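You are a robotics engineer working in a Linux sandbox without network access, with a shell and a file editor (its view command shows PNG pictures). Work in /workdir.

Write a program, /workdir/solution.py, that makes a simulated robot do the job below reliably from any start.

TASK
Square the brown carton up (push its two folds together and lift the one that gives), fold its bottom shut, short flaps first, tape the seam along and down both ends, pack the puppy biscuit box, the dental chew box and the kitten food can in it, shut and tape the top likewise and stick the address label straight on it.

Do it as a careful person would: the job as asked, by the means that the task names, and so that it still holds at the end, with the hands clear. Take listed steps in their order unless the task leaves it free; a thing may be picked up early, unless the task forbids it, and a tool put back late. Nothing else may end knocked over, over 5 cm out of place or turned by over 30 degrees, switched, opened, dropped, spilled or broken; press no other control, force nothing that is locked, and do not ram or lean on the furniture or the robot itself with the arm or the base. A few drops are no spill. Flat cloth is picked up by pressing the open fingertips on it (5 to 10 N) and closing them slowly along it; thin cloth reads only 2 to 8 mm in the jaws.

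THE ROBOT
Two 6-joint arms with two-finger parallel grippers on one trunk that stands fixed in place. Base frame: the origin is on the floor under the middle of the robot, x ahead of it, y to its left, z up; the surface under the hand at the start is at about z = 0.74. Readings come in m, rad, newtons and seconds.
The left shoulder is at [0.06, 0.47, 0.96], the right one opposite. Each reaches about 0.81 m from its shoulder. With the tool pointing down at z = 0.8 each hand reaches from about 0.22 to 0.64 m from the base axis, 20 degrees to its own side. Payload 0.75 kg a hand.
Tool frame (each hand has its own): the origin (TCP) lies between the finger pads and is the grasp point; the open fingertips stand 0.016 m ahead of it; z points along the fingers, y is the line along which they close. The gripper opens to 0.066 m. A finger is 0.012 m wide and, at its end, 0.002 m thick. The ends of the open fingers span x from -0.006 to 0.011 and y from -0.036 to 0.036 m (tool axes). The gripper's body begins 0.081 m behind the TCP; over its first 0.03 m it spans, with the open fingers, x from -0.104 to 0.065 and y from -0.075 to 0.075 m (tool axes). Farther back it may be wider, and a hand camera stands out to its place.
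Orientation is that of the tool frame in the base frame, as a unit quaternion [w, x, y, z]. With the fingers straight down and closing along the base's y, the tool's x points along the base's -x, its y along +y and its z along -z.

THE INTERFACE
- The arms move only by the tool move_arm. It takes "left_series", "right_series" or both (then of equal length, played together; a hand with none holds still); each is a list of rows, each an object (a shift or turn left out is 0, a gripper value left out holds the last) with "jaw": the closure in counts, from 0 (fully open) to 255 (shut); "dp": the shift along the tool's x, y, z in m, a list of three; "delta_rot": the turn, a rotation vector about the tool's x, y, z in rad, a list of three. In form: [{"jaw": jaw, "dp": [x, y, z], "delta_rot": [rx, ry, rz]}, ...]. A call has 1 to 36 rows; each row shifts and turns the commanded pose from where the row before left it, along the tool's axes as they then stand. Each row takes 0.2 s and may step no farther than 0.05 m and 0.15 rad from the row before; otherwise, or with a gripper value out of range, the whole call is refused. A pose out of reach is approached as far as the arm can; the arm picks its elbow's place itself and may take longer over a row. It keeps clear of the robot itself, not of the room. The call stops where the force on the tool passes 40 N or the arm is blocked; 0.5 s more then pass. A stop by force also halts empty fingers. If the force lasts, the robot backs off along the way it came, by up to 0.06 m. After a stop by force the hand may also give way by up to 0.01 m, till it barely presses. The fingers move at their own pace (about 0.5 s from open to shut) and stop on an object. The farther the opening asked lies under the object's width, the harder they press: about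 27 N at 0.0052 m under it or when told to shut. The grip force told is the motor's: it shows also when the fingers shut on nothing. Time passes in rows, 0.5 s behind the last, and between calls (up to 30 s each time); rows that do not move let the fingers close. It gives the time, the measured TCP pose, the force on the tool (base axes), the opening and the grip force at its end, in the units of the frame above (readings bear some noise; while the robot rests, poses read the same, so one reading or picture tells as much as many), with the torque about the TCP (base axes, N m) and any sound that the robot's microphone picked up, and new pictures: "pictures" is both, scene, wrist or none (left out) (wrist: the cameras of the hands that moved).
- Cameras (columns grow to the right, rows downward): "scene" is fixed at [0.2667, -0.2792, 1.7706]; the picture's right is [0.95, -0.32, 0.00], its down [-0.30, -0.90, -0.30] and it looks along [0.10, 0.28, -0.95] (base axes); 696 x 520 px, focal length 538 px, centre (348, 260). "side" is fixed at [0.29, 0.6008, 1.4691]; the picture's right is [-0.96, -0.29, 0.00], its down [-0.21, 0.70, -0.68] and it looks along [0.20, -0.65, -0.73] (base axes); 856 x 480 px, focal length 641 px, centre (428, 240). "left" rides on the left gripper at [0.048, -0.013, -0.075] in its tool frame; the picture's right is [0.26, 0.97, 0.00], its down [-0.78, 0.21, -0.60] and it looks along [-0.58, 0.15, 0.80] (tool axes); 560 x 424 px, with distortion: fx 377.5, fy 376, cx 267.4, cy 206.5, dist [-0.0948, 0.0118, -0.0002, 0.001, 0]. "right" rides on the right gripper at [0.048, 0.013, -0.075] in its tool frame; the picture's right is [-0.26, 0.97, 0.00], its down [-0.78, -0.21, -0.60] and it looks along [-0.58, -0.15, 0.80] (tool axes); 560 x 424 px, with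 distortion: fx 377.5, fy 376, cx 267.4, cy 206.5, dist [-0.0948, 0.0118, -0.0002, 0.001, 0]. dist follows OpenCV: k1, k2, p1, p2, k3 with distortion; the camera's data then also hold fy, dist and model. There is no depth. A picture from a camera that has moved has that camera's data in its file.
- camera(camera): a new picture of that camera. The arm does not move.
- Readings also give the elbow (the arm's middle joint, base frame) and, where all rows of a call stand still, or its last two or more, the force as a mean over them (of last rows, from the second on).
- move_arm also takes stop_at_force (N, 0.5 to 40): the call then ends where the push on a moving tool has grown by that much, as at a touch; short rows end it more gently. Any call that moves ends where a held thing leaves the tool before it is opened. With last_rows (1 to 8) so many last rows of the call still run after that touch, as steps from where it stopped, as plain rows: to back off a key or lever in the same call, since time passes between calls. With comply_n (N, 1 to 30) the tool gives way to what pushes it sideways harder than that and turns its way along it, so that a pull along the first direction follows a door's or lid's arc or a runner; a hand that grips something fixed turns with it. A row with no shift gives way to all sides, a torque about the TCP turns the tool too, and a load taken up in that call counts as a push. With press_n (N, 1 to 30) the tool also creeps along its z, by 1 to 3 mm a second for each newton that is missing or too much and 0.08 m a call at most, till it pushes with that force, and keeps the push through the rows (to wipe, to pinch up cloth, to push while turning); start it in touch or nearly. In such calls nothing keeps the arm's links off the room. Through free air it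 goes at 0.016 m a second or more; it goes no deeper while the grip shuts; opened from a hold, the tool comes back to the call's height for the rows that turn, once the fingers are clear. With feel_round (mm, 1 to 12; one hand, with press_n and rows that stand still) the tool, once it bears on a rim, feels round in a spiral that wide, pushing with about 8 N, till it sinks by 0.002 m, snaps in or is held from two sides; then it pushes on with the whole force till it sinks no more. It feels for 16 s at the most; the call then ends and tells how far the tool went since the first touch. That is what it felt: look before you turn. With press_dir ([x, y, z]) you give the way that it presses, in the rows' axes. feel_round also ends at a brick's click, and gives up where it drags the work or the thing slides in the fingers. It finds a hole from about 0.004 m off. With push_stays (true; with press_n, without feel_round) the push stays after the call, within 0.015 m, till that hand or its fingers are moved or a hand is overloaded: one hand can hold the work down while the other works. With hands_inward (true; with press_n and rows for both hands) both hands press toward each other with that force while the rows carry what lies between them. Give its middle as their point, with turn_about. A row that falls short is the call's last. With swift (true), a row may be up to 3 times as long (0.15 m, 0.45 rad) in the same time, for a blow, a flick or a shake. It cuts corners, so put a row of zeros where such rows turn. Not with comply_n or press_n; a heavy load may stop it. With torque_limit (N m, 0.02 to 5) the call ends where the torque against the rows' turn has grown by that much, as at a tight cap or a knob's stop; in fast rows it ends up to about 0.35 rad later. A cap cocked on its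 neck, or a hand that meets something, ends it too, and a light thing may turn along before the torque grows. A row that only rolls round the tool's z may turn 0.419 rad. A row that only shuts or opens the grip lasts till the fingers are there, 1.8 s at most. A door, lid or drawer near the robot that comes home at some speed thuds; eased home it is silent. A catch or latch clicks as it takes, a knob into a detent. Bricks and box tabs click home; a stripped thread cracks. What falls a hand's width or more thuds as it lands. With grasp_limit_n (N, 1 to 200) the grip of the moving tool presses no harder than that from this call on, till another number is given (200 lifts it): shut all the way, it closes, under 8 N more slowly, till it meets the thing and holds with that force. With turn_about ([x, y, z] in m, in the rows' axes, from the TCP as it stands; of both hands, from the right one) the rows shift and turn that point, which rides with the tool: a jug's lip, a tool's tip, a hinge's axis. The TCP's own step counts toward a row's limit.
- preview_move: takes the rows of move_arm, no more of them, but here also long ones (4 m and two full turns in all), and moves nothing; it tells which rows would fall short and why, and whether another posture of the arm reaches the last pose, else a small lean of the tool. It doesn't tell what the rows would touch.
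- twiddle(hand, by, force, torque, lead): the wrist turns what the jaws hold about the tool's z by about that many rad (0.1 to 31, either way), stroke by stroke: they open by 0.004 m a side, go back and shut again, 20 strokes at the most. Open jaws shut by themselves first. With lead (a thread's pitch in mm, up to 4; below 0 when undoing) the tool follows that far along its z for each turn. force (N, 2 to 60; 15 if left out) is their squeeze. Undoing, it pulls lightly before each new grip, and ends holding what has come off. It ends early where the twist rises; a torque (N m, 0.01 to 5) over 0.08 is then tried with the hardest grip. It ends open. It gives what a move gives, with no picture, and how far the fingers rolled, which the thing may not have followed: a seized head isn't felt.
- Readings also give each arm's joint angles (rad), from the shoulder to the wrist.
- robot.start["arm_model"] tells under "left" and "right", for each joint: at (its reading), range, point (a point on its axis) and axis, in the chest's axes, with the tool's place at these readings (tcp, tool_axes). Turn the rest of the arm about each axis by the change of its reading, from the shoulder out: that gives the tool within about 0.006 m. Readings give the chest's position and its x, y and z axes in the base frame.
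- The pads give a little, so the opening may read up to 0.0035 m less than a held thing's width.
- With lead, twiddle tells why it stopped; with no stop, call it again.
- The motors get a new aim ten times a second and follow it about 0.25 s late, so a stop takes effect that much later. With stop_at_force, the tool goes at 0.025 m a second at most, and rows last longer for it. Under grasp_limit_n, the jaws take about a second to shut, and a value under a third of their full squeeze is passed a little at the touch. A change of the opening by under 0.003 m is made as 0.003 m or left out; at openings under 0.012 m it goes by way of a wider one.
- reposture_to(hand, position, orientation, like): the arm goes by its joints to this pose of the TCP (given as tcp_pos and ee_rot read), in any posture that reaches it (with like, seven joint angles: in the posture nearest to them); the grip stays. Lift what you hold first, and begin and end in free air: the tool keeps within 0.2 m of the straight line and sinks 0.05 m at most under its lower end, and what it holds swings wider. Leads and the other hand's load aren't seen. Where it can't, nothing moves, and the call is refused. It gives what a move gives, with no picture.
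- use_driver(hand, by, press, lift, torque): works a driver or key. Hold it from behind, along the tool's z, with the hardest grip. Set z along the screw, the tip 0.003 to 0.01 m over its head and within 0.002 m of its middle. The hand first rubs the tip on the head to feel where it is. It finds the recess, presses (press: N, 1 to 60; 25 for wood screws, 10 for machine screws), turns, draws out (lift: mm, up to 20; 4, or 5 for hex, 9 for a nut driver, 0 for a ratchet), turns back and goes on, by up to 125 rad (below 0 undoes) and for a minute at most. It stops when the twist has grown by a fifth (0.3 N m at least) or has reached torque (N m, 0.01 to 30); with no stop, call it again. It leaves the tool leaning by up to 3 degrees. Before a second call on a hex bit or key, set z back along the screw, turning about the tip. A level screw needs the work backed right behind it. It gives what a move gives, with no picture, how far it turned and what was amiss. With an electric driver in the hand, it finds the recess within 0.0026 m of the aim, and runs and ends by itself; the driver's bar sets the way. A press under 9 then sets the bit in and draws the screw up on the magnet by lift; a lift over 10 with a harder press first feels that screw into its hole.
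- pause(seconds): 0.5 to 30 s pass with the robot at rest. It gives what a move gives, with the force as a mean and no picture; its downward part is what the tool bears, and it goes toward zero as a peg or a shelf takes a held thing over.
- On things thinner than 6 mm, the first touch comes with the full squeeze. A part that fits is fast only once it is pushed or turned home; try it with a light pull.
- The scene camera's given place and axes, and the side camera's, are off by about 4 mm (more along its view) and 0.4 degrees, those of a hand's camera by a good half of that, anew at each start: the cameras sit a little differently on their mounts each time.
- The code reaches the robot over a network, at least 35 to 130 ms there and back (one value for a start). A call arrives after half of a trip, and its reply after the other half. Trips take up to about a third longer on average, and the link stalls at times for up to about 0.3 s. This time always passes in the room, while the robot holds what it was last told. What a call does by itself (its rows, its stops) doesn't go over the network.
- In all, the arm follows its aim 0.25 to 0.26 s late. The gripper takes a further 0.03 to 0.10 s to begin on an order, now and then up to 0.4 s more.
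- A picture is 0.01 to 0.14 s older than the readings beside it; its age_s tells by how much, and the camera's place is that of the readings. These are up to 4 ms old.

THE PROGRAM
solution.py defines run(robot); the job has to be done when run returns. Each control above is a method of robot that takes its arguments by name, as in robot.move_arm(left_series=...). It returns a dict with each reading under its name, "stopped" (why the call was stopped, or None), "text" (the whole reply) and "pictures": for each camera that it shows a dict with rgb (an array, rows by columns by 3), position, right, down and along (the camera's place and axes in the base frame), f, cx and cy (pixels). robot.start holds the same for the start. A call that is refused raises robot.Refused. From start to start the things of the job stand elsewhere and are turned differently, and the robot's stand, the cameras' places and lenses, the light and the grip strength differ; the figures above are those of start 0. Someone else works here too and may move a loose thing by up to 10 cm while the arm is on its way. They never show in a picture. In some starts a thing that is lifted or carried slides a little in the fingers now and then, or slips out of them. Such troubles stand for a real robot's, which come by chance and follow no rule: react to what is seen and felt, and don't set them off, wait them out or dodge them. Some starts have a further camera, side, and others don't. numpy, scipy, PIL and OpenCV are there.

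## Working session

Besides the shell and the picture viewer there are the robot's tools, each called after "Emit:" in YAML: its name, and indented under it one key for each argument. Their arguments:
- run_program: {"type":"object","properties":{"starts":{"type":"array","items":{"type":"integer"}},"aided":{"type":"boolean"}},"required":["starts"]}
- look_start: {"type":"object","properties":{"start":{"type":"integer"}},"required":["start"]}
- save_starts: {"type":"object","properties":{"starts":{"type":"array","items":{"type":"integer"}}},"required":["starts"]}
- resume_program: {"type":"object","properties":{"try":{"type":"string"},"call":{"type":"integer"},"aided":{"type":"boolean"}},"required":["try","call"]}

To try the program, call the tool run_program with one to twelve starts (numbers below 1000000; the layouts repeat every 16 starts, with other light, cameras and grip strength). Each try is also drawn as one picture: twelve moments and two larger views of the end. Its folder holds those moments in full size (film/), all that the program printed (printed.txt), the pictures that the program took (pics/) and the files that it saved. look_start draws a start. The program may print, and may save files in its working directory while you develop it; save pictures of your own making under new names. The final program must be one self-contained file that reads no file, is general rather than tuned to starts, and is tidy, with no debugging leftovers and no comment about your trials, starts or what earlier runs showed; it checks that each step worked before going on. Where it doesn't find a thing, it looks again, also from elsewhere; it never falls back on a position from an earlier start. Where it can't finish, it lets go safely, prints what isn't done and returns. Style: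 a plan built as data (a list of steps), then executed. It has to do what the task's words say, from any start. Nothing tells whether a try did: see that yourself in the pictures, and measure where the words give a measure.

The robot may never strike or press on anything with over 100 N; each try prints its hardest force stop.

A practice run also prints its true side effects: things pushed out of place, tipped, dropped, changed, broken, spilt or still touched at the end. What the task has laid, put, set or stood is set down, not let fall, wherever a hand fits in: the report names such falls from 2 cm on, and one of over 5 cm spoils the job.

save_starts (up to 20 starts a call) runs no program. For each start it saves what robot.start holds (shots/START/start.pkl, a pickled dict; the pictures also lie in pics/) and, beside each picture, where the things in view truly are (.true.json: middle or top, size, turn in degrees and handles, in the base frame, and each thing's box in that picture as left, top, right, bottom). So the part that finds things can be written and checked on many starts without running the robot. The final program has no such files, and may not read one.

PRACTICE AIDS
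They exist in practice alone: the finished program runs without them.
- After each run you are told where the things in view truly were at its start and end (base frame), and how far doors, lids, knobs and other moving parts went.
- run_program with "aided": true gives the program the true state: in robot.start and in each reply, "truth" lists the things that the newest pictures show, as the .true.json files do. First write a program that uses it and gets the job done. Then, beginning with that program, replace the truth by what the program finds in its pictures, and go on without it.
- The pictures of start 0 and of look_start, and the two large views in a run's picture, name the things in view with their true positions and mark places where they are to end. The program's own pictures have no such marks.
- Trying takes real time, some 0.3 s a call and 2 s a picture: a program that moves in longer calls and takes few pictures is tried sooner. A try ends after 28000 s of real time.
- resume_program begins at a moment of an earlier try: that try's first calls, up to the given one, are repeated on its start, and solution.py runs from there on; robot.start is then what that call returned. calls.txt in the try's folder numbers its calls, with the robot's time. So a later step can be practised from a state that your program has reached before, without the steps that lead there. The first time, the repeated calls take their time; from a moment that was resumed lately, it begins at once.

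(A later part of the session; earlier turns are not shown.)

```bash
cd /workdir && cat src/g_steps.py
```

```text
# ---------------------------------------------------------------- the steps

SHORT, LONG_ONES = (4, 6), (5, 7)
UPRIGHT = tuple((k, ()) for k in range(3, 8))
GENTLE_GRIP = 12
END_VIEWS = ((0.29, 0.13, 0.17), (0.25, 0.17, 0.2), (0.22, 0.2, 0.17), (0.22, 0.1, 0.26), (0.15, 0.25, 0.25))
LYING = dict(x=(0.44, 0.46, 0.42, 0.40, 0.38), y=(-0.11, -0.09, -0.13, -0.07, -0.15, -0.04, -0.17, -0.01), yaw=(90, 85, 95))
ACROSS = dict(x=(0.40, 0.42, 0.38, 0.44, 0.36), y=(-0.15, -0.13, -0.17, -0.11, -0.19, -0.09), yaw=(-90, -80, -100, -70))
ALONG = dict(x=(0.39, 0.37, 0.41), y=(-0.16, -0.18, -0.14, -0.21), yaw=(-15, -26, -4))
ASLANT = dict(x=(0.385, 0.40, 0.37, 0.415), y=(-0.13, -0.115, -0.145, -0.16, -0.1, -0.18), yaw=(-26, -22, -31, -18))


def bring(job, places, *writers):
    """Slide the carton to one of some places, unless the scripts can be done well enough where it is."""
    carton = job.carton
    if carton.stance == "lying":
        mover, bearable = dragging, 12
    else:
        mover, bearable = (sliding, 20) if max(carton.state[k] for k in LONG_ONES) > rad(25) else (shifting, 1.5)
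    choices = {name: values for writer in writers for name, values in getattr(writer, "func", writer).options.items()}

    def scripts(there, writers, **values):
        return [leg for writer in writers
                for leg in writer(there, **{name: values[name] for name in getattr(writer, "func", writer).options})]

    def write(x, y, yaw, **values):
        there = carton.at(x, y, rad(yaw))
        return scripts(carton, [functools.partial(mover, goal=there.frame)], **values) + scripts(there, writers, **values)

    best = None
    for again in (False, True, True):
        here = math.inf
        if min(places["yaw"]) - 10 < deg(carton.state[2]) < max(places["yaw"]) + 10:
            here = job.weigh(functools.partial(scripts, carton, writers), choices, (carton,))[0]
        if here < bearable:
            return
        if best is None:
            best, values = job.weigh(write, {**places, **choices, **mover.options}, (carton,))
        if here < 1.3 * best + bearable:
            return
        goal = spot(values["x"], values["y"], rad(values["yaw"]))
        beyond = again * min(0.7, 0.008 / (gap(carton.frame, goal)[0] + 0.001))
        job.do(mover, carton, goal=between(carton.frame, goal, 1 + beyond))
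        carton.move_to(goal)
        job.look(carton)


def nudge(job, good, hand, **choices):
    """Slide a box or can aside, if there is a way to."""
    if job.weigh(functools.partial(nudging, good, hand), {**nudging.options, **choices}, (good,))[0] < 20:
        write = job.approach(good, (hand,), lambda: job.choose(nudging, good, hand=hand, choices=choices))
        job.perform(write()[1:])
        good.state[:2] += write.keywords["far"] * rz(rad(write.keywords["heading"]))[:2, 0]
        job.look(good, (hand,), far=0.3)


def square_up(job):
    carton, bite = job.carton, job.vary(0.008, 0.0065, 0.0095, 0.005)
    if carton.state[3] > rad(130):
        bring(job, LYING, functools.partial(squaring, bite=bite))
        fold = apply(carton.frame, [(LONG / 2, along, 0) for along in np.linspace(-0.05, 0.05, 11)])
        for good in job.goods:
            if Solid(good.parts).distances(fold).min() < 0.045:
                nudge(job, good, "left", heading=(90, 120, 60, 150), far=(0.04, 0.03, 0.06))
    write = job.approach(carton, HANDS, lambda: job.choose(squaring, carton, bite=bite))
    flat, barred = carton.state[3] > rad(174), carton.state[3] > rad(110)
    carton.expect(loose=[(3, (75, 90, 105, 120, 135, 150, 165, 178))])
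    job.perform(write()[1:])
    carton.state[:2] -= barred * write.keywords["slide"] * carton.frame[:2, 0]
    carton.state[3] = rad(125 if flat else 90)
    job.look(carton)


def is_square(job):
    return abs(deg(job.carton.state[3]) - 90) < 7


def tumble(job, writer, stance, turn, **angles):
    """Turn the carton on to another side and see how it has come to stand."""
    carton = job.carton
    write = job.choose(writer, carton)
    try:
        job.perform(write())
    finally:
        carton.doubt()
        carton.stance = stance
        carton.move_to(spot(write.keywords["to_x"], write.keywords["to_y"], rad(write.keywords["to_yaw"] + turn)))
        carton.expect(**angles)
    job.look(carton)


def stand_up(job):
    tumble(job, standing_up, "on flaps", -90, skew=180 - deg(job.carton.state[3]), loose=UPRIGHT)


def turn_over(job):
    bring(job, ALONG, turning_over)
    tumble(job, turning_over, "on bottom", 0, flaps=(0, 0, 0, 0), loose=UPRIGHT[1:])


def stands(stance):
    return lambda job: job.carton.stance == stance


def fold_short_flaps(job):
    carton = job.carton
    job.things = [thing for thing in job.things if thing not in job.goods or not carton.surrounds(thing.frame[:3, 3])]
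    bring(job, ACROSS, folding_short_flaps)
    job.do(folding_short_flaps, carton)
    carton.expect(flaps=(78, 0, 78, 0), skew=90, loose=[(3, ()), (5, ()), (7, ()), *[(k, (0, 30, 55)) for k in SHORT]])
    job.look(carton)


def short_flaps_lie(job):
    return all(job.carton.state[k] > rad(62) for k in SHORT)


def measure_grip(job):
    """How the gun, which slips round and along as it is lifted, sits in the right hand: see gun_grip."""
    tool, own, views = job.robot.right.pose, job.gun.own + GUN_PLATE, []
    held, middle = Thing(job.gun.name, own, 0), apply(tool @ inv(gun_grip(*GUN_HANGS)), [0.15, 0, 0.029])
    held.shape, held.spread = lambda state: placed(tool @ inv(gun_grip(*state)), own), vec(3, 0.006, 0.003, 1, 0.002)
    for bearing in (180, 140):
        eyes = [middle + far * rz(job.carton.state[2] + rad(bearing + aside)) @ slant(X, Z, up)
                for far in (0.3, 0.26, 0.36) for aside in (0, -12, 12, -24) for up in (20, 32, 8)]
        job.travel(dict(left=job.viewpoint("left", eyes, middle)), dict(left=OPEN))
        views.append(job.eyes.shoot("left"))
    job.views, others = views, [Solid(job.parts())]
    guesses = itertools.product((38, 44, 50, 56), np.arange(0.01, 0.08, 0.012), (0.016, 0.028), [0], [0])
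    state, _, quality = max((refine(held, vec(*guess), views, others) for guess in guesses), key=lambda found: found[1])
    if quality < 0.4:
        raise Failure("the tape gun does not hang in the hand as it should")
    return state


def sealing(job):
    """The scripts that the carton's place has to allow for, however far the gun slips in the hand."""
    return holding_shut, functools.partial(taping, gun=job.gun, grip=gun_grip(*GUN_SAGS))


def fold_long_flaps(job):
    carton = job.carton
    bring(job, ASLANT, folding_long_flaps, *sealing(job))
    job.do(folding_long_flaps, carton)
    carton.expect(flaps=(87, 50, 87, 50), skew=90, loose=[(k, (10, 30)) for k in LONG_ONES])
    job.look(carton)


def long_flaps_lean(job):
    return all(job.carton.state[k] > rad(42) for k in LONG_ONES)


def put_the_gun_back(job):
    gun = job.gun
    job.do(laying_the_gun_down, gun, place=job.gun_place, along=min(job.robot.right.load.grip[0, 3], 0.056))
    gun.move_to(job.gun_place)
    if not job.find(gun, RIGHT):
        job.look(gun, RIGHT)


def tape(job):
    carton, gun, left_at = job.carton, job.gun, job.gun.frame
    bring(job, ASLANT, *sealing(job))
    write = job.approach(gun, RIGHT, lambda: job.choose(taking_the_gun, gun))
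    job.gun_place = gun.frame @ inv(left_at) @ job.gun_place
    job.perform(write()[1:])
    job.do(showing_the_gun, carton, gun)
    job.robot.right.load = Load(gun, grip := gun_grip(*measure_grip(job)))
    try:
        job.do(holding_shut, carton)
        carton.expect(flaps=(90, 90, 90, 90), skew=90)
        job.confirm(carton, job.eyes.fixed)
        job.do(taping, carton, gun, grip=grip, firmer=job.vary(0, 1.2, 2.4))
    except Failure:
        carton.expect(loose=[(k, (52, 90)) for k in LONG_ONES])
        raise
    put_the_gun_back(job)
    K = carton.frame
    job.travel({hand: job.viewpoint(hand, [apply(K, [-side * x, side * y, carton.top + z]) for x, y, z in END_VIEWS],
                                    apply(K, [-side * LONG / 2, 0, carton.top - 0.02])) for hand, side in SIDE.items()},
               dict.fromkeys(HANDS, OPEN))
    if not job.find(carton, [*HANDS, *job.eyes.fixed]):
        job.look(carton)


def is_taped(job):
    """Whether the pictures show the tape, which is yellower than the card, all along the seam and on both ends."""
    carton, end = job.carton, LONG / 2 + BOARD
    places = [(x, carton.top, Z) for x in np.linspace(-0.1, 0.1, 5)]
    places += [(side * end, carton.top - down, side * X) for side in (-1, 1) for down in (0.014, 0.026)]
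    for x, z, face in places:
        line, found = apply(carton.frame, [(x, y, z) for y in (-0.06, 0.06, -0.005, 0.005)]), []
        for view in job.views:
            px = view.project(line)[None]
            if sample(view.clear, px).all() and unit(view.T[:3, 3] - line[2]) @ carton.frame[:3, :3] @ face > 0.25:
                _, green, blue = np.log(sample(cv2.blur(view.rgb, (5, 5)), px)[0] + 8.0).T
                found.append(min((green - blue)[2:]) - min((green - blue)[:2]))
        if found and max(found) < 0.15:
            return False
    return True


def get_ready(job, good, hand, writer, *things, **how):
    """Hover over a box or can, which is first slid out if the hand has no room to take it. Returns as Job.approach."""
    if job.weigh(functools.partial(writer, good, *things), {**writer.options, **how["choices"]}, (good, *things))[0] > 8:
        nudge(job, good, hand)
    return job.approach(good, (hand,), lambda: job.choose(writer, good, *things, **how))


def pass_over(job, good, choices):
    carton = job.carton
    if skin(carton.parts, 0.05)[:, 1].max() > -0.11:
        place = job.do(making_room, carton)
        carton.move_to(spot(place["x"], place["y"], 0))
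        job.look(carton)
    write = get_ready(job, good, "left", passing_over, choices=choices)
    job.perform(write()[1:])
    good.move_to(spot(write.keywords["x"], write.keywords["y"], rad(write.keywords["yaw"])))


def put_in(job, good, choices):
    """Take a box or can with the right hand and set it in the carton, which is looked at again from above it."""
    carton = job.carton
    job.look(carton, LEFT, far=0.6, steep=40)
    write = get_ready(job, good, "right", packing, carton, room=0.02, choices=choices)
    over = next(k for k, leg in enumerate(write()) if k and "travel" in leg)
    job.perform(write()[1:over + 1])
    job.confirm(carton, [*LEFT, *job.eyes.fixed])
    job.perform(write()[over:])
    good.lift = 2 * BOARD
    good.move_to(carton.frame @ pose([*write.keywords["slot"], 0]))


def pack(job, k):
    good, carton = job.goods[k], job.carton
    job.look(good, LEFT, far=0.3)
    if is_packed(job, k):
        return
    turns = dict(turn=TURNS[:2] if good.period else TURNS)
    astray = any(is_packed(job, n) and np.linalg.norm(apply(carton.frame, [*other.slot, 0])[:2] - other.state[:2]) > 0.025
                 for n, other in enumerate(job.goods))
    try:
        if solve("right", good.frame @ good_grip(good, 0, 0) @ pose(-0.06 * Z))[0][2] < 0.7:
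            pass_over(job, good, turns)
        put_in(job, good, turns if astray else dict(turns, slot=(good.slot,)))
    except Failure:
        good.fall(good.frame, good.lift)
        raise
    job.look(good, RIGHT, far=0.33, steep=80)
    job.look(carton)


def is_packed(job, k):
    return job.carton.surrounds(job.goods[k].frame[:3, 3])


def take_label(job):
    carton, label = job.carton, job.label
    job.robot.left.load = Load()
    job.look(label, LEFT, far=0.25, steep=65)
    write = job.approach(label, LEFT, lambda: job.choose(labelling, label, carton, deeper=job.vary(0, 0.007, 0.012, -0.005)))
    job.laying = lambda: write()[-3:]
    job.perform(write()[1:-2])


def label_is_off(job):
    """Whether the hand has gone off with the label, and the feeder shows none."""
    points = skin(job.label.parts[:1], 0.01)[None]
    views = [job.eyes.shoot(camera) for camera in job.eyes.fixed]
    return bool(job.robot.left.load.thing) and showing(views, "white", points)[0] < 0.2


def stick_label(job):
    carton = job.carton
    job.stuck = None
    if job.robot.left.opening == SHUT:
        job.look(carton, RIGHT, far=0.45)
        job.perform(job.laying())
    job.do(smoothing, carton)
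    job.look(carton)
    stuck = Thing(job.label.name, job.label.own[:1], math.pi)
    stuck.state, stuck.lift = vec(0, 0, 0), carton.top - FEEDER_HEIGHT
    stuck.move_to(carton.frame @ pose(LABEL_LANE * Y))
    job.look(stuck, far=0.3, steep=70)
    job.stuck = inv(carton.frame) @ stuck.frame


def label_is_straight(job):
    return job.stuck is not None and abs(job.stuck[1, 0]) < 0.1 and abs(job.stuck[1, 3]) < WIDE / 2 - 0.025


Step = namedtuple("Step", "what act done tries grip", defaults=[FULL_GRIP])
SHUTTING = [Step("fold the short flaps of the {}", fold_short_flaps, short_flaps_lie, 3),
            Step("fold the long flaps of the {}", fold_long_flaps, long_flaps_lean, 3),
            Step("tape the {}", tape, is_taped, 3)]
PLAN = [Step("find the things", Job.survey, lambda job: all(thing.parts for thing in job.things), 1),
        Step("square the carton up", square_up, is_square, 8),
        Step("stand the carton up", stand_up, stands("on flaps"), 2),
        *[step._replace(what=step.what.format("bottom")) for step in SHUTTING],
        Step("turn the carton over", turn_over, stands("on bottom"), 2),
        *[Step(f"pack the {name}", functools.partial(pack, k=k), functools.partial(is_packed, k=k), 5, GENTLE_GRIP)
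          for k, name in enumerate(("puppy biscuit box", "dental chew box", "kitten food can"))],
        *[step._replace(what=step.what.format("top")) for step in SHUTTING],
        Step("take the address label", take_label, label_is_off, 4),
        Step("stick the label on", stick_label, label_is_straight, 3)]


def recover(job):
    """Get clear, put back what the hands carry and see where the carton is."""
    job.back_off()
    job.find(job.carton, job.eyes.fixed)
    for hand, arm in job.robot.arm.items():
        thing = arm.load.thing
        if thing is job.gun:
            put_the_gun_back(job)
        elif thing in job.goods:
            job.perform(standing_on_table(thing, hand, arm.load.grip, thing.frame))
    job.look(job.carton)


def let_go(job):
    """Lower what a hand still carries on to whatever is under it, open the hand and lift it."""
    for hand, arm in job.robot.arm.items():
        if arm.load.thing:
            arm.stay()
            while arm.miss[2] < 0.012 and solve(hand, shifted(arm.goal, -0.01 * Z))[1] > 0:
                if not job.robot.move({hand: -0.01 * Z, "speed": 0.005}, may_stop=True):
                    break
            arm.load = Load()
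            job.robot.move(dict(jaws={hand: OPEN}, dwell=4), may_stop=True)
    job.back_off()


def attempt(action, job, what):
    """Run an action. Returns whether it went without trouble."""
    try:
        action(job)
        return True
    except Failure as failure:
        print(f"Trouble, trying to {what}: {failure}.")
        return False


def carry_out(job, step):
    """Do a step until it shows as done. Returns whether it does."""
    job.robot.grip_limit = step.grip
    for retries in range(step.tries):
        job.retries = retries
        if not (attempt(step.act, job, step.what) or any(attempt(recover, job, "recover") for _ in range(3))):
            break
        if step.done(job):
            return True
    return False


def run(robot):
    job = Job(robot)
    for k, step in enumerate(PLAN):
        if not carry_out(job, step):
            attempt(let_go, job, "let go")
            print("Not done: " + "; ".join(rest.what for rest in PLAN[k:]) + ".")
            return
    print("The carton is packed, taped and labelled.")
```

```bash
cd /workdir && cat src/f_scripts.py
```

```text
# ---------------------------------------------------------------- the scripts

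LEFT, RIGHT, NO_PUSH = ("left",), ("right",), np.zeros(3)
GUN_HANGS, GUN_SAGS, HANDLE_WIDTH = (45, 0.056, 0.017), (50, 0.046, 0.013), 0.022
LABEL_BITE, LABEL_LANE = 0.012, 0.042


def holds(hand, width, name):
    """A check that the jaws have something of that width between them."""
    def check(robot):
        if not width - 0.007 < robot.arm[hand].width < width + 0.004:
            raise Failure(f"the {hand} hand has no proper hold of the {name}")
    return check


def arrived(hands, within, what):
    """A check that hands got to their goals."""
    def check(robot):
        if any(np.linalg.norm(robot.arm[hand].miss) > within for hand in hands):
            raise Failure(f"something is in the way of {what}")
    return check


@options(along=(0, 0.02, -0.02, 0.035, -0.035), left_tilt=(0, 15, 30, 42, -15), right_tilt=(0, 15, -15, 25), left_roll=(1, -1),
         right_roll=(1, -1), slide=(0, 0.03, 0.05, 0.07, 0.09, 0.12, 0.14))
def squaring(carton, bite, along, left_tilt, right_tilt, left_roll, right_roll, slide):
    """Push the lying carton's folds together and lift the right one, while the left fingertips bar the other.

    A flat carton is taken by its fold's edge, at the height bite, and left half open. An open one is taken between
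    the fingers and bent far past square, as it springs back; if it is nearly square, it needs no bar.
    """
    F, now = carton.frame, 180 - math.degrees(carton.state[3])
    ahead, lean, flat, barred = F[:3, 0], 22, now < 6, now < 70
    now, fork = (2, 0.024) if flat else (now, 0.04)

    def slid(angle):
        return -barred * np.interp(angle, (max(now, 30), max(now + 8, 72)), (0, slide))

    def left(angle, out=0.0, up=0.0):
        z = rx(-rad(left_tilt)) @ slant(-Z, -X, np.interp(angle, (45, 90), (25, 44)))
        return F @ tip([LONG / 2 + 0.001 + slid(angle) + out, along, 0.002 + up],
                       aim(z, x=left_roll * np.cross(Z, z)))

    def right(angle, out=0.0, up=0.0):
        point = vec(slid(angle) - LONG / 2 - out, along, 2 * BOARD + up) + WIDE * slant(-X, Z, angle)
        if flat:
            point[2] -= 0.014 - bite
        else:
            point += fork * math.sin(rad(lean)) * vec(math.tan(rad(min(90 - angle, lean))), 0, -1) - BOARD * X
        R = rx(-rad(right_tilt)) @ aim(slant(-Z, X, lean), y=right_roll * X)
        return F @ tip(point + right_roll * fork / 2 * R[:, 1], R)

    def both(angle, out=0.0, up=0.0, **more):
        return dict(dict(left=left(angle, out, up)) if barred else {}, right=right(angle, out, up), **more)

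    def squeezing(angle, force=None, **more):
        across = (force or np.interp(angle, (2, 8, 20, 40, 70), (20, 22, 12, 5, 3))) * ahead
        down = np.interp(angle, (30, 45, 80, 92), (0, 1.5, 2, 5))
        return both(angle, push=dict(left=-barred * across, right=across - down * Z),
                    speed=0.005 if angle < 35 else 0.008, **more)

    def caught(robot):
        nearer.append((robot.right.miss - robot.left.miss) @ ahead)
        if nearer[-1] > 0.018:
            raise Failure("a fingertip slipped off the carton's fold")

    def opened(robot):
        if (robot.right.miss - robot.left.miss) @ ahead < nearer[-1] - 0.008:
            raise Failure("the carton tilts and does not open")

    loose, nearer = dict.fromkeys(HANDS, NO_PUSH), []
    holding = dict(check=caught, otherwise=[dict(left=0.008 * Z, right=0.008 * Z, push=loose), dict(dwell=2)])
    script = [both(now, 0.013, 0.08, travel=True, jaws=dict(left=OPEN, right=OPEN)),
              both(now, 0.013, 0.06, jaws=dict(left=SHUT, right=fork), dwell=2),
              both(now, 0.013, 0.02, speed=0.012, feel=HANDS)]
    if barred:
        touching = dict(left=left(now, 0.013, -0.001), push=dict(left=-3 * Z), speed=0.005)
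        if flat:
            corner = 0.001 + 0.01 * math.sin(rad(abs(right_tilt)))
            touching.update(right=right(now, 0.03, corner - bite), push=dict.fromkeys(HANDS, -3 * Z))
        script += [dict(touching, feel=HANDS), dict(dwell=1, feel=HANDS),
                   both(now, 0.012, push=loose, speed=0.004)]
    script += [both(now, 0.001, speed=0.004), squeezing(now, 8 if flat else None, dwell=1, **holding)]
    if flat:
        letting_down = [both(2, push=dict(left=-5 * ahead, right=5 * ahead), speed=0.008),
                        both(2, 0.012, 0.002, push=loose, speed=0.005)]
        return script + [
            squeezing(2, **holding), squeezing(8, **holding), *map(squeezing, (14, 20)),
            squeezing(30, check=opened, otherwise=letting_down), holding,
            *map(squeezing, (40, 50, 60, 72)), squeezing(85, dwell=35),
            dict(jaws=dict(right=fork + 0.006), dwell=2, may_stop=True),
            dict(right=[shifted(right(angle), (slid(85) - slid(angle)) * ahead) for angle in (72, 60, 48)],
                 push=loose, speed=0.005),
            dict(left=0.01 * ahead + 0.06 * Z, right=0.05 * Z - 0.03 * ahead, speed=0.012,
                 sweep=skin(carton.shape(np.where(np.arange(8) == 3, rad(156), carton.state)), 0.05) + slid(85) * ahead)]
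    return script + [
        *[squeezing(angle) for angle in (14, 20, 30, 40, 50, 60, 72, 82, 92) if angle > now],
        dict(right=right(97), push=dict(left=NO_PUSH, right=1.5 * ahead - 7 * Z), speed=0.008),
        dict(left=[left(92) @ pose(-0.04 * Z), left(92, up=0.1) @ pose(-0.14 * Z)]) if barred else {},
        dict(right=[right(angle) for angle in (105, 115, 124, 131)], push=dict(right=ahead - 6 * Z), speed=0.008,
             dwell=45),
        dict(right=[right(angle) for angle in (122, 110, 98, 88)], push=dict(right=NO_PUSH), speed=0.006),
        dict(right=right(84, 0.01, 0.06), speed=0.015)]


@options(left_along=(0, 0.04, -0.04, 0.08), right_along=(0, 0.04, -0.04), left_lean=(20, 30, 40), left_swivel=(0, 25, 50),
         left_drag_roll=(1, -1), right_drag_roll=(1, -1), apart=(0.2, 0.15))
def dragging(carton, goal, left_along, right_along, left_lean, left_swivel, left_drag_roll, right_drag_roll, apart):
    """Press the lying carton flat with both hands and slide it to a goal frame."""
    z = rz(rad(left_swivel)) @ slant(-Z, -X, left_lean)
    grips = dict(left=tip([0.09, left_along, 0.011], aim(z, x=left_drag_roll * np.cross(Z, z))),
                 right=tip([0.09 - apart, right_along, 0.014], aim(slant(-Z, X, 10), x=right_drag_roll * Y)))
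    own, height = apply(inv(carton.frame), skin(carton.parts, 0.05)), WIDE * math.sin(carton.state[3])

    ways = {hand: unit(((goal - carton.frame) @ grips[hand])[:3, 3] + 0.004 * Z) for hand in HANDS}

    def both(done, up=0.0, force=0.0, pull=0.0, **more):
        T = shifted(between(carton.frame, goal, done), up * Z)
        return dict({hand: T @ grips[hand] for hand in HANDS}, speed=0.008,
                    push={hand: pull * ways[hand] - force * Z for hand in HANDS}, **more)

    return [both(0, height + 0.05, travel=True, jaws=dict.fromkeys(HANDS, SHUT)), both(0, height + 0.012, feel=HANDS),
            both(0, force=6, dwell=1, feel=HANDS),
            *[both(done, 0, 6, 3, turn=0.04, sweep=apply(between(carton.frame, goal, done), own)) for done in (0.5, 1)],
            both(1, 0, 6, dwell=1), both(1, 0.012), both(1, height + 0.05)]


def tumbling(carton, start, half, angle, end, squeeze, roll, left_roll, left_tilts, right_tilts):
    """Squeeze the carton between the hands and turn it about the line between them, no higher than it needs.

    The open right hand drives, the shut left one is a pivot. Fingertips slip if they are tilted much, so a hand takes
    its second tilt only close over the table. start is the frame midway between the hands and end that of the
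    carton's middle when it is set down, both with y to the left.
    """
    middle = apply(inv(start), carton.body(carton.state)[:3, 3])
    end = end @ pose(-ry(angle) @ middle - 0.002 * Z)
    own, shares = apply(inv(start), skin(carton.parts, 0.05)), np.linspace(0, 1, round(abs(angle) / 0.26) + 1)
    depths = [-(own @ ry(angle * done)[2]).min() for done in shares]

    def midway(done, z=None):
        M = between(start, end, done)
        return M if z is None else shifted(M, (z - M[2, 3]) * Z)

    def hands(done, z=None, out=0.0):
        M, turned = midway(done, z), rad(roll) + angle * done
        left, right = (np.interp(TABLE - M[2, 3], (-0.1, -0.065), tilts) for tilts in (left_tilts, right_tilts))
        pivot = aim(slant(-Y, -Z, left), x=-Z) @ rz(rad(left_roll))
        return dict(left=M @ tip((half + out) * Y + 0.005 * pivot[:, 0], pivot),
                    right=M @ tip(-(half + out) * Y, ry(turned) @ aim(Y, x=-Z) @ ry(rad(right) * math.cos(turned))))

    def carrying(done, z=None):
        across = midway(done)[:3, 1]

        def held(robot):
            if (robot.right.miss - robot.left.miss) @ across > 0.016:
                raise Failure("the carton is not between the hands")

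        return dict(hands(done, z), push=dict(left=-squeeze * across, right=squeeze * across), speed=0.012, turn=0.12,
                    sweep=apply(midway(done, z) @ pose(R=ry(angle * done)), own), check=held)

    return [dict(hands(0, start[2, 3] + 0.08, 0.04), travel=True, jaws=dict(left=SHUT, right=0.06)),
            dict(hands(0, out=0.015), feel=HANDS),
            dict(hands(0), speed=0.005),
            dict(push=carrying(0)["push"], dwell=1, feel=HANDS),
            *[carrying(done, TABLE + 0.022 + max(depths[k:])) for k, done in enumerate(shares)],
            dict(carrying(1), speed=0.008, dwell=1),
            dict(hands(1, out=0.02), push=dict(left=NO_PUSH, right=NO_PUSH), speed=0.008, may_stop=True),
            dict(hands(1, end[2, 3] + 0.1, 0.04))]


@options(to_x=(0.40, 0.42, 0.38, 0.44, 0.36), to_y=(-0.16, -0.14, -0.18, -0.12, -0.2, -0.1, -0.23), to_yaw=(0, -10, 10),
         roll=(90, -90, 60, -60), above=(0.015, 0.025, 0.035, 0.045), left_tilt=(10, 14), right_tilt=(0, 8, 14),
         left_roll=(0, 40, -40))
def standing_up(carton, to_x, to_y, to_yaw, roll, above, left_tilt, right_tilt, left_roll):
    """Stand the lying tube on its top flaps. The right fingers, one over the other, keep it from folding."""
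    start = pose(carton.body(carton.state)[:3, 3] + above * Z, rz(carton.state[2] - math.pi / 2))
    end = shifted(spot(to_x, to_y, rad(to_yaw)), (FLAP + LONG_HINGE) * Z)
    return tumbling(carton, start, LONG / 2 + BOARD, math.pi / 2, end, 7, roll, left_roll, [left_tilt] * 2,
                    [right_tilt] * 2)


@options(to_x=(0.40, 0.42, 0.38, 0.44, 0.36), to_y=(-0.25, -0.22, -0.19, -0.16, -0.13), to_yaw=(0, -10, 10, -20, 20),
         way=((1, 14), (-1, -14), (1, -166), (-1, 166)), left_roll=(0, 40, -40),
         left_tilts=tuple(itertools.product((10, 14), (14, 22, 30))), right_tilts=tuple(itertools.product((8, 14), (14, 22))))
def turning_over(carton, to_x, to_y, to_yaw, way, left_roll, left_tilts, right_tilts):
    """Turn the carton end over end on to its taped bottom."""
    start = shifted(carton.frame, (carton.middle - 0.016) * Z)
    end = shifted(spot(to_x, to_y, rad(to_yaw)), (LONG_HINGE + BOARD / 2) * Z)
    return tumbling(carton, start, WIDE / 2 + BOARD, way[0] * math.pi, end, 10, way[1], left_roll, left_tilts, right_tilts)


@options(slide_roll=(1, -1), slide_lean=(10, 25, 40, -10), slide_at=(0, -0.03, 0.03))
def sliding(carton, goal, slide_roll, slide_lean, slide_at):
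    """Press the long flaps shut with the open right hand and slide the carton to a goal frame."""
    own, way = apply(inv(carton.frame), skin(carton.parts, 0.05)), unit((goal - carton.frame)[:3, 3] + 0.004 * Z)

    def right(done, z, force=0.0, pull=0.0, **more):
        grip = tip([slide_at, 0, carton.top + 0.002 + z], aim(slant(-Z, X, slide_lean), y=slide_roll * Y))
        return dict(right=between(carton.frame, goal, done) @ grip, push=dict(right=pull * way - force * Z), speed=0.008,
                    **more)

    return [right(0, 0.1, travel=True, jaws=dict(right=OPEN)), right(0, 0.07, feel=RIGHT), right(0, 0.045),
            right(0, 0.03, 4), right(0, 0, 9, dwell=1, feel=RIGHT),
            *[right(done, 0, 9, 3, turn=0.04, sweep=apply(between(carton.frame, goal, done), own)) for done in (0.5, 1)],
            right(1, 0, 9, dwell=1), right(1, 0.03), right(1, 0.1)]


@options(flap=(3, 1), roll=(1, -1), along=(0, -0.04, 0.04), lean=(0, -20, 20), bow=(0, -0.03, -0.06, 0.03))
def shifting(carton, goal, flap, roll, along, lean, bow):
    """Pinch an upright long flap and slide the carton to a goal frame."""
    K, side = carton.frame, 2 - flap
    point = vec(along, side * (WIDE + BOARD) / 2, carton.middle + LONG_HINGE)
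    grip = pose(point + (FLAP - 0.022) * slant(Z, -side * Y, deg(carton.state[4 + flap])),
                aim(slant(-Z, X, lean), y=roll * Y))
    own = apply(inv(K), skin(carton.parts, 0.05))
    frames = [shifted(between(K, goal, done), bow * math.sin(math.pi * done) * Y) for done in np.linspace(0, 1, 7)[1:]]
    return [dict(right=shifted(K @ grip, 0.06 * Z), travel=True, jaws=dict(right=0.045)),
            dict(right=K @ grip, speed=0.012, check=arrived(RIGHT, 0.012, "pinching the flap")),
            dict(jaws=dict(right=SHUT), dwell=5),
            *[dict(right=T @ grip, sweep=apply(T, own), speed=0.012, turn=0.07) for T in frames],
            dict(dwell=1),
            dict(jaws=dict(right=0.045), dwell=3, may_stop=True),
            dict(right=shifted(goal @ grip, 0.06 * Z))]


@options(x=(0.40, 0.42, 0.38, 0.44), y=(-0.235, -0.22, -0.25, -0.205), **shifting.options)
def making_room(carton, x, y, **how):
    """Slide the carton to the right, away from where the hands pass things over."""
    return shifting(carton, spot(x, y, 0), **how)


@options(left_short_roll=(1, -1), right_short_roll=(1, -1), short_lean=(0, 8, -8))
def folding_short_flaps(carton, left_short_roll, right_short_roll, short_lean):
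    """Bend both short flaps in at once, far enough for them to stay nearly flat."""
    K, rolls = carton.frame, dict(left=left_short_roll, right=right_short_roll)
    peak = 136 if carton.stance == "on flaps" else 126

    def both(angle, force=0.0, out=0.0):
        leg = dict(push={}, speed=0.007)
        for hand, flap in (("left", 2), ("right", 0)):
            inward, at = SIDE[hand] * X, max(angle, deg(carton.state[4 + flap]))
            hinge, face = (carton.middle + SHORT_HINGE) * Z - inward * (LONG + BOARD) / 2, slant(-inward, Z, at)
            lean = np.interp(at, (0, 90, 125, 136), (50, 36, 29, 23)) + short_lean
            leg[hand] = K @ tip(hinge + 0.066 * slant(Z, inward, at) + (BOARD + out) * face,
                                aim(slant(-Z, inward, lean), x=rolls[hand] * inward))
            leg["push"][hand] = -force * K[:3, :3] @ face
        return leg

    return [dict(both(-20, out=0.04), travel=True, jaws=dict(left=SHUT, right=SHUT)),
            dict(both(-20, out=0.012), speed=0.012, feel=HANDS),
            *[both(angle, np.interp(angle, (0, 8, 30), (0, 2.5, 6))) for angle in (0, 8, 16, 30, 45, 60, 75, 90, 105, 118)],
< truncated lines 254-297 >
....14), *finishing("left"),
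            edge("right", -20, up=0.04, travel=True, jaws=dict(right=SHUT)), *landing("right"),
            edge("right", 24, 8), edge("right", 36, 7), *finishing("right")]


@options(hold_roll=(1, -1), hold_pitch=(45, 55, 62, 38), hold_swivel=(0, -15, 15))
def holding_shut(carton, hold_roll, hold_pitch, hold_swivel):
    """Press both long flaps shut with the open left hand, at the near end of the seam."""
    def left(z, force=0.0, **more):
        R = rz(rad(hold_swivel)) @ aim(slant(X, -Z, hold_pitch), x=hold_roll * Z)
        return dict(dict(left=carton.frame @ tip([-0.09, 0, carton.top + 0.002 + z], R), push=dict(left=-force * Z),
                         speed=0.005), **more)

    return [left(0.1, travel=True, jaws=dict(left=OPEN)), left(0.07, speed=0.012, feel=LEFT),
            left(0.045), left(0.033, 4), left(0.018, 8), left(0, 10),
            left(0, 18, dwell=1, bear=LEFT, check=arrived(LEFT, 0.015, "holding the flaps shut"))]


def gun_grip(lean=40, along=0.056, height=0.02, swivel=0, across=0.0):
    """The tool's pose in the gun's frame."""
    return pose([along, across, height], rz(rad(swivel)) @ aim(slant(-Z, X, lean), x=X))


@options(swivel=(0, 5, -5, 10, -10, 15, -15))
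def taking_the_gun(gun, swivel):
    T = gun.frame @ gun_grip(swivel=swivel)
    held = holds("right", HANDLE_WIDTH, gun.name)
    return [dict(right=shifted(T, 0.13 * Z), travel=True, jaws=dict(right=OPEN)),
            dict(right=shifted(T, 0.04 * Z), jaws=dict(right=0.046), speed=0.015, feel=RIGHT),
            dict(right=T, speed=0.01, check=arrived(RIGHT, 0.012, "the gun's handle")),
            dict(jaws=dict(right=SHUT), dwell=5, check=held),
            dict(right=shifted(T, 0.01 * Z), load=dict(right=Load(gun, gun_grip(), 0.45)), speed=0.005),
            dict(right=shifted(T, 0.04 * Z), load=dict(right=Load(gun, gun_grip())), speed=0.005, dwell=3),
            dict(right=shifted(T, 0.1 * Z), load=dict(right=Load(gun, gun_grip(*GUN_HANGS))), speed=0.012, check=held)]


@options(swivel=(0, 5, -5, 10, -10, 15, -15))
def laying_the_gun_down(gun, place, along, swivel):
    T = place @ gun_grip(along=along, swivel=swivel)
    return [dict(right=shifted(T, 0.11 * Z), travel=True),
            dict(right=shifted(T, 0.05 * Z), speed=0.012),
            dict(right=shifted(T, 0.012 * Z), load=dict(right=Load(gun, gun_grip(), 0.45)), speed=0.005),
            dict(right=T, load=dict(right=Load()), speed=0.005, dwell=1),
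            dict(jaws=dict(right=0.046), dwell=3, may_stop=True),
            dict(right=shifted(T, 0.06 * Z)), dict(right=shifted(T, 0.13 * Z), jaws=dict(right=OPEN), dwell=2)]


def gun_at(carton, grip, x, z, lead, normal=90, force=0.0, out=0.0, twist=0, **more):
    """A leg in which the gun's roller touches the point x, z of the carton's top from the direction normal.

    The handle is ahead of the roller by the lead angle.
    """
    K, face, R = carton.frame, slant(X, Z, normal), rz(rad(twist)) @ ry(-rad(lead)) @ np.column_stack([-Z, X, -Y])
    centre = vec(x, 0, carton.top - 0.001 + z) + (ROLLER_RADIUS + out) * face
    return dict(dict(right=K @ pose(centre - R @ ROLLER, R) @ grip, push=dict(right=-force * K[:3, :3] @ face),
                     speed=0.005, turn=0.05), **more)


@options(x=(0.11, 0.14, 0.08, 0.05, 0.02), z=(0.08, 0.065), lead=(5, 15, -5))
def showing_the_gun(carton, gun, x, z, lead):
    return [gun_at(carton, gun_grip(*GUN_HANGS), x, z, lead, travel=True,
                   check=holds("right", HANDLE_WIDTH, gun.name))]


@options(last_lead=(76, 72, 69, 66, 62, 56), aside_swivel=(-55, -35, -75), aside_roll=(-1, 1), rise=(0.03, 0.06, 0.09),
         change=(-0.015, 0.0, 0.015, 0.03, 0.045, 0.06), hover=((0.02, 0.04), (-0.01, 0.025)),
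         retreat=((-0.02, 0, 0.025), (-0.035, 0, 0.012), (-0.02, 0.03, 0.012)))
def taping(carton, gun, grip, last_lead, aside_swivel, aside_roll, rise, change, hover, retreat, firmer=0.0):
    """Roll the gun up the far wall, along the seam and down the near wall, and draw it off till the tape parts.

    It steps over the corners, where it would jump if it pressed. The left hand holds the flaps, and moves aside when
    the roller has come to the point change.
    """
    K, end, roller = carton.frame, LONG / 2 + BOARD, functools.partial(gun_at, carton, grip)
    held, leads = holds("right", HANDLE_WIDTH, gun.name), np.linspace(min(last_lead + 7, 78), last_lead, 3)
    lowest = -0.052 - 0.004 * firmer

    def aside(up, out=0.0):
        R = aim(rz(rad(aside_swivel)) @ X - Z, x=aside_roll * Z)
        return K @ tip([-0.03 - out, 0.066 + out, carton.top + 0.005 + up], R)

    def far_wall(twist, force):
        return [roller(end, -TAPE_TAIL, -8, 0, out=0.012, twist=twist, speed=0.01, feel=RIGHT),
                roller(end, -TAPE_TAIL, -8, 0, force + firmer, twist=twist, dwell=1, bear=RIGHT),
                *[roller(end, z, -8, 0, force + firmer + 1, twist=twist) for z in (-0.028, -0.01)]]

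    def near_wall(z, force):
        return [roller(-end, z, leads[0], 180, out=0.012, feel=RIGHT, dwell=6),
                roller(-end, z, leads[0], 180, force + firmer, listen=True, dwell=1)]

    def unrolls(robot):
        return "rip" in robot.heard

    def sticks(robot):
        if not unrolls(robot):
            raise Failure("the tape does not stick to the carton")

    return [roller(end, hover[0], 0, 0, out=hover[1], travel=True, load=dict(right=Load(gun, grip, touch=ROLLER)),
                   check=held),
            dict(listen=True), *far_wall(0, 6),
            dict(unless=(unrolls, far_wall(-4, 6.5), far_wall(4, 6.5), far_wall(0, 8)), check=sticks),
            roller(end, -0.008, -8, 0, out=0.008), roller(end, 0, 4, 45, out=0.012),
            roller(end - 0.016, 0, 16, out=0.01, feel=RIGHT),
            roller(end - 0.016, 0, 18, 90, 8, dwell=2),
            *[roller(x, 0, 22, 90, 8, feel=RIGHT, check=held) for x in np.linspace(0.085, change, 4)],
            dict(left=K[:3, :3] @ retreat, push=dict(left=NO_PUSH), speed=0.008),
            dict(left=aside(0.07, 0.04), travel=True, jaws=dict(left=SHUT)),
            dict(left=aside(0.025)),
            dict(left=aside(0), push=dict(left=-8 * Z), speed=0.008),
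            dict(bear=LEFT), dict(push=dict(left=-18 * Z)),
            roller(-0.055, 0, 24, 90, 8, feel=RIGHT), roller(-0.095, 0, 30, 90, 8, feel=RIGHT, check=held),
            roller(-end + 0.012, 0, 33, 90, 7), roller(-end - 0.006, 0, 36, 90, 4),
            roller(-end, 0, 48, 160, 1, out=0.012), *near_wall(-0.018, 7.5),
            dict(unless=(lambda robot: unrolls(robot) and robot.right.miss[2] < 0.01,
                         near_wall(-0.024, 9), near_wall(-0.03, 10.5))),
            roller(-end, -0.035, leads[1], 180, 8 + firmer), roller(-end, lowest, leads[2], 180, 8 + firmer),
            roller(-end, lowest, last_lead, 180, out=0.012),
            roller(-end, rise / 2 - 0.055, 30, 180, out=0.05, turn=0.08),
            roller(-end, rise - 0.055, 20, 180, out=0.11, dwell=2),
            dict(left=0.06 * Z, right=0.06 * Z, push=dict(left=NO_PUSH), speed=0.012)]


def good_grip(good, turn, pitch, along=0.0):
    """The tool's pose in the frame of a box or can that it holds across its width."""
    return pose([along, 0, good.size[2] - 0.007], rz(rad(turn)) @ aim(slant(-Z, X, pitch), y=Y))


def taking(good, hand, grip, away):
    """Take a box or can, draw it away (x, y) from what overhangs it and lift it."""
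    start, held = good.frame @ grip, holds(hand, good.size[1], good.name)

    def down(z, within, **more):
        return {hand: shifted(start, z * Z), "speed": 0.01, "check": arrived((hand,), within, f"the {good.name}"), **more}

    return [{hand: shifted(start, 0.085 * Z), "travel": True, "jaws": {hand: OPEN}},
            down(0.055, 0.016, feel=(hand,)), down(0.032, 0.012, feel=(hand,)), down(0.01, 0.009), down(0, 0.012),
            {"jaws": {hand: SHUT}, "dwell": 6, "check": held},
            {hand: [shifted(start, vec(*away, z)) for z in (0.015, 0.04, 0.065)], "load": {hand: Load(good, grip)},
             "speed": 0.015, "check": held}]


def setting_down(good, hand, way):
    """Lower a box or can through some tool poses, let it go at the last and rise to the height of the first."""
    held, free = holds(hand, good.size[1], good.name), arrived((hand,), 0.014, f"the {good.name}")
    return [{hand: way[0], "travel": True, "feel": (hand,), "check": held},
            *[{hand: way[k], "speed": 0.012, "check": lambda robot: (held(robot), free(robot)),
               "otherwise": [{hand: way[k - 1::-1], "speed": 0.012}]} for k in range(1, len(way))],
            {"jaws": {hand: min(OPEN, good.size[1] + 0.012)}, "load": {hand: Load()}, "dwell": 3, "may_stop": True},
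            {hand: (way[0][2, 3] - way[-1][2, 3] + 0.02) * Z, "speed": 0.018}]


def standing_on_table(good, hand, grip, goal):
    return setting_down(good, hand, [shifted(goal @ grip, z * Z) for z in (0.05, 0.0)])


TURNS = (0, 180, 90, -90, 45, -45, 135, -135)
AWAYS = ((0, 0), (-0.025, 0), (0, -0.025), (-0.02, -0.02), (0.025, 0), (0, 0.025))
HAND_ROOM = skin([drum(0, 0, 0.05, (0.05, 0.09)), drum(0, 0, 0.08, (0.11, 0.13))], 0.03)


@options(heading=tuple(range(180, 540, 30)), far=(0.04, 0.06, 0.08), roll=(0, 90, 180, -90), lean=(0, 15, 30))
def nudging(good, hand, heading, far, roll, lean):
    """Press on a box or can and slide it out to where there is room round it."""
    way = rz(rad(heading))[:, 0]
    R, top = aim(slant(-Z, -way, lean), x=way) @ rz(rad(roll)), good.frame[:3, 3] + good.size[2] * Z

    def at(done, up, force=0.0, **more):
        return {hand: tip(top + done * far * way + up * Z, R), "push": {hand: -force * Z}, "speed": 0.008, **more}

    moved = [apply(shifted(good.frame, done * far * way), skin(good.own, 0.02)) for done in (0.5, 1)]
    room = apply(shifted(good.frame, far * way), HAND_ROOM)
    return [at(0, 0.07, travel=True, jaws={hand: OPEN}), at(0, 0.05, jaws={hand: 0.02}, dwell=2),
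            at(0, 0.015, feel=(hand,)), at(0, -0.002, 4, feel=(hand,)), {"dwell": 1, "feel": (hand,)},
            at(0.5, -0.002, 5, sweep=moved[0]), at(1, -0.002, 5, sweep=moved[1]), at(1, 0.012), at(1, 0.07, sweep=room)]


@options(turn=TURNS, pitch=(0, 15, -15, 28, -28), along=(0, 0.02, -0.02), away=AWAYS,
         x=(0.34, 0.36, 0.32, 0.38, 0.3, 0.41), y=(-0.04, -0.06, -0.02, -0.08, 0.0), yaw=tuple(range(0, 360, 30)))
def passing_over(good, turn, pitch, along, away, x, y, yaw):
    """Set a box or can down with the left hand where the right one can take it."""
    goal, grip = spot(x, y, rad(yaw)), good_grip(good, turn, pitch, along if good.period else 0)
    return [*taking(good, "left", grip, away), *standing_on_table(good, "left", grip, goal),
            dict(sweep=apply(goal, HAND_ROOM))]


@options(turn=TURNS, end=(0, 180), pitch=(0, 10, -10, 20, -20), along=(0, 0.015, -0.015), away=AWAYS,
         slot=tuple(itertools.product((0, 0.036, -0.043, 0.06, -0.06), (0.05, -0.05))))
def packing(good, carton, turn, end, pitch, along, away, slot):
    """Set a box or can down in a slot. The hand only just fits between the long flaps, so it leans over and goes in
    by a zigzag: first the fingers, then the lower end of its body, then the upper end."""
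    (x, y), grip = slot, good_grip(good, turn, pitch, along if good.period else 0)
    side, lean = math.copysign(1, y), rad(24)
    T = pose([x, 0, 2 * BOARD + 0.003 + good.size[1] / 2 * math.sin(lean)], rx(side * lean) @ rz(rad(end - turn))) @ grip
    _, tip_y, tip_z = apply(T, TIP * Z)
    way = [carton.frame @ shifted(T, [0, side * out - tip_y, z - tip_z]) for out, z in (
        (0.025, 0.24), (0.03, 0.195), (0.048, 0.175), (0.048, 0.125), (0.034, 0.105), (0.034, 0.065), (0.04, tip_z))]
    ends = [part for k in (0, 2) for part in carton.parts[3 * k:3 * k + 2]]
    return [*[dict(leg, shun=carton.parts) for leg in taking(good, "right", grip, away)],
            *[dict(leg, shun=ends) for leg in setting_down(good, "right", way)]]


@options(roll=(1, -1), pitch=(30, 25, 36))
def labelling(label, carton, deeper, roll, pitch):
    """Peel the label off its feeder by the end that stands over, and lay it beside the seam, far end first."""
    R, back, K = aim(slant(X, -Z, pitch), y=roll * Z), -label.frame[:3, 0], carton.frame
    grip = tip([LABEL_BITE + deeper - LABEL_LENGTH / 2, 0, FEEDER_HEIGHT], R)
    hanging = Thing(label.name, [block((-0.045, 0.04), (-0.04, 0.04), (0, FEEDER_HEIGHT))], 0, mass=0)

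    def left(x, z):
        return K @ tip([x + LABEL_BITE - LABEL_LENGTH / 2, LABEL_LANE, carton.top + z], R)

    return [dict(left=shifted(label.frame @ grip, 0.05 * back + 0.06 * Z), travel=True, jaws=dict(left=OPEN)),
            dict(left=shifted(label.frame @ grip, 0.03 * back), jaws=dict(left=0.03), speed=0.015, feel=LEFT),
            dict(left=label.frame @ grip, speed=0.008),
            dict(jaws=dict(left=SHUT), dwell=5),
            *[dict(left=away * back + up * Z, speed=0.005) for away, up in ((0.015, 0.03), (0.02, 0.03), (0.06, 0.08))],
            dict(left=left(0.007, 0.12), travel=True, load=dict(left=Load(hanging, grip)), feel=LEFT),
            dict(left=left(0.007, 0.09), load=dict(left=Load()), speed=0.01, feel=LEFT),
            dict(left=[left(0.007, 0.06), left(0.002, 0.04), left(0, 0.025), left(0, 0.014)], speed=0.005)]


@options(right_roll=(1, -1), right_lean=(15, 25, 35, 5), left_roll=(1, -1), left_lean=(35, 45, 25))
def smoothing(carton, right_roll, right_lean, left_roll, left_lean):
    """Pin the laid label, let it go and stroke it down from the middle to each end while the other hand holds."""
    axes = dict(left=aim(slant(-Z, X, left_lean), y=left_roll * Y), right=aim(slant(-Z, -X, right_lean), y=right_roll * Y))
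    K = carton.frame

    def at(hand, x, z, force=0.0, **more):
        return {hand: K @ tip([x, LABEL_LANE, carton.top + z], axes[hand]), "push": {hand: -force * Z}, "speed": 0.008,
                **more}

    def strokes(hand):
        middle, end = SIDE[hand] * 0.004, -SIDE[hand] * 0.05
        return [leg for opening in (0.018, 0.052) for leg in (
            at(hand, middle, 0.015, jaws={hand: opening}, dwell=1), at(hand, middle, 0.001, 4), at(hand, end, 0.001, 4),
            at(hand, end, 0.015))]

    return [at("right", 0.047, 0.07, travel=True, jaws=dict(right=0.03)),
            at("right", 0.047, 0.02, feel=RIGHT), at("right", 0.047, 0.001, 12, feel=RIGHT),
            dict(jaws=dict(left=0.008), dwell=3, may_stop=True),
            dict(left=K[:3, :3] @ vec(-0.035, 0, 0.01), speed=0.004, may_stop=True),
            dict(left=K[:3, :3] @ vec(-0.04, 0, 0.06)),
            at("left", -0.01, 0.06, travel=True), at("left", 0, 0.02, feel=LEFT), *strokes("left"),
            at("left", -0.047, 0.001, 12, feel=LEFT), at("right", 0.047, 0.015), *strokes("right"),
            dict(left=0.07 * Z, right=0.07 * Z, push=dict(left=NO_PUSH), speed=0.012)]
```

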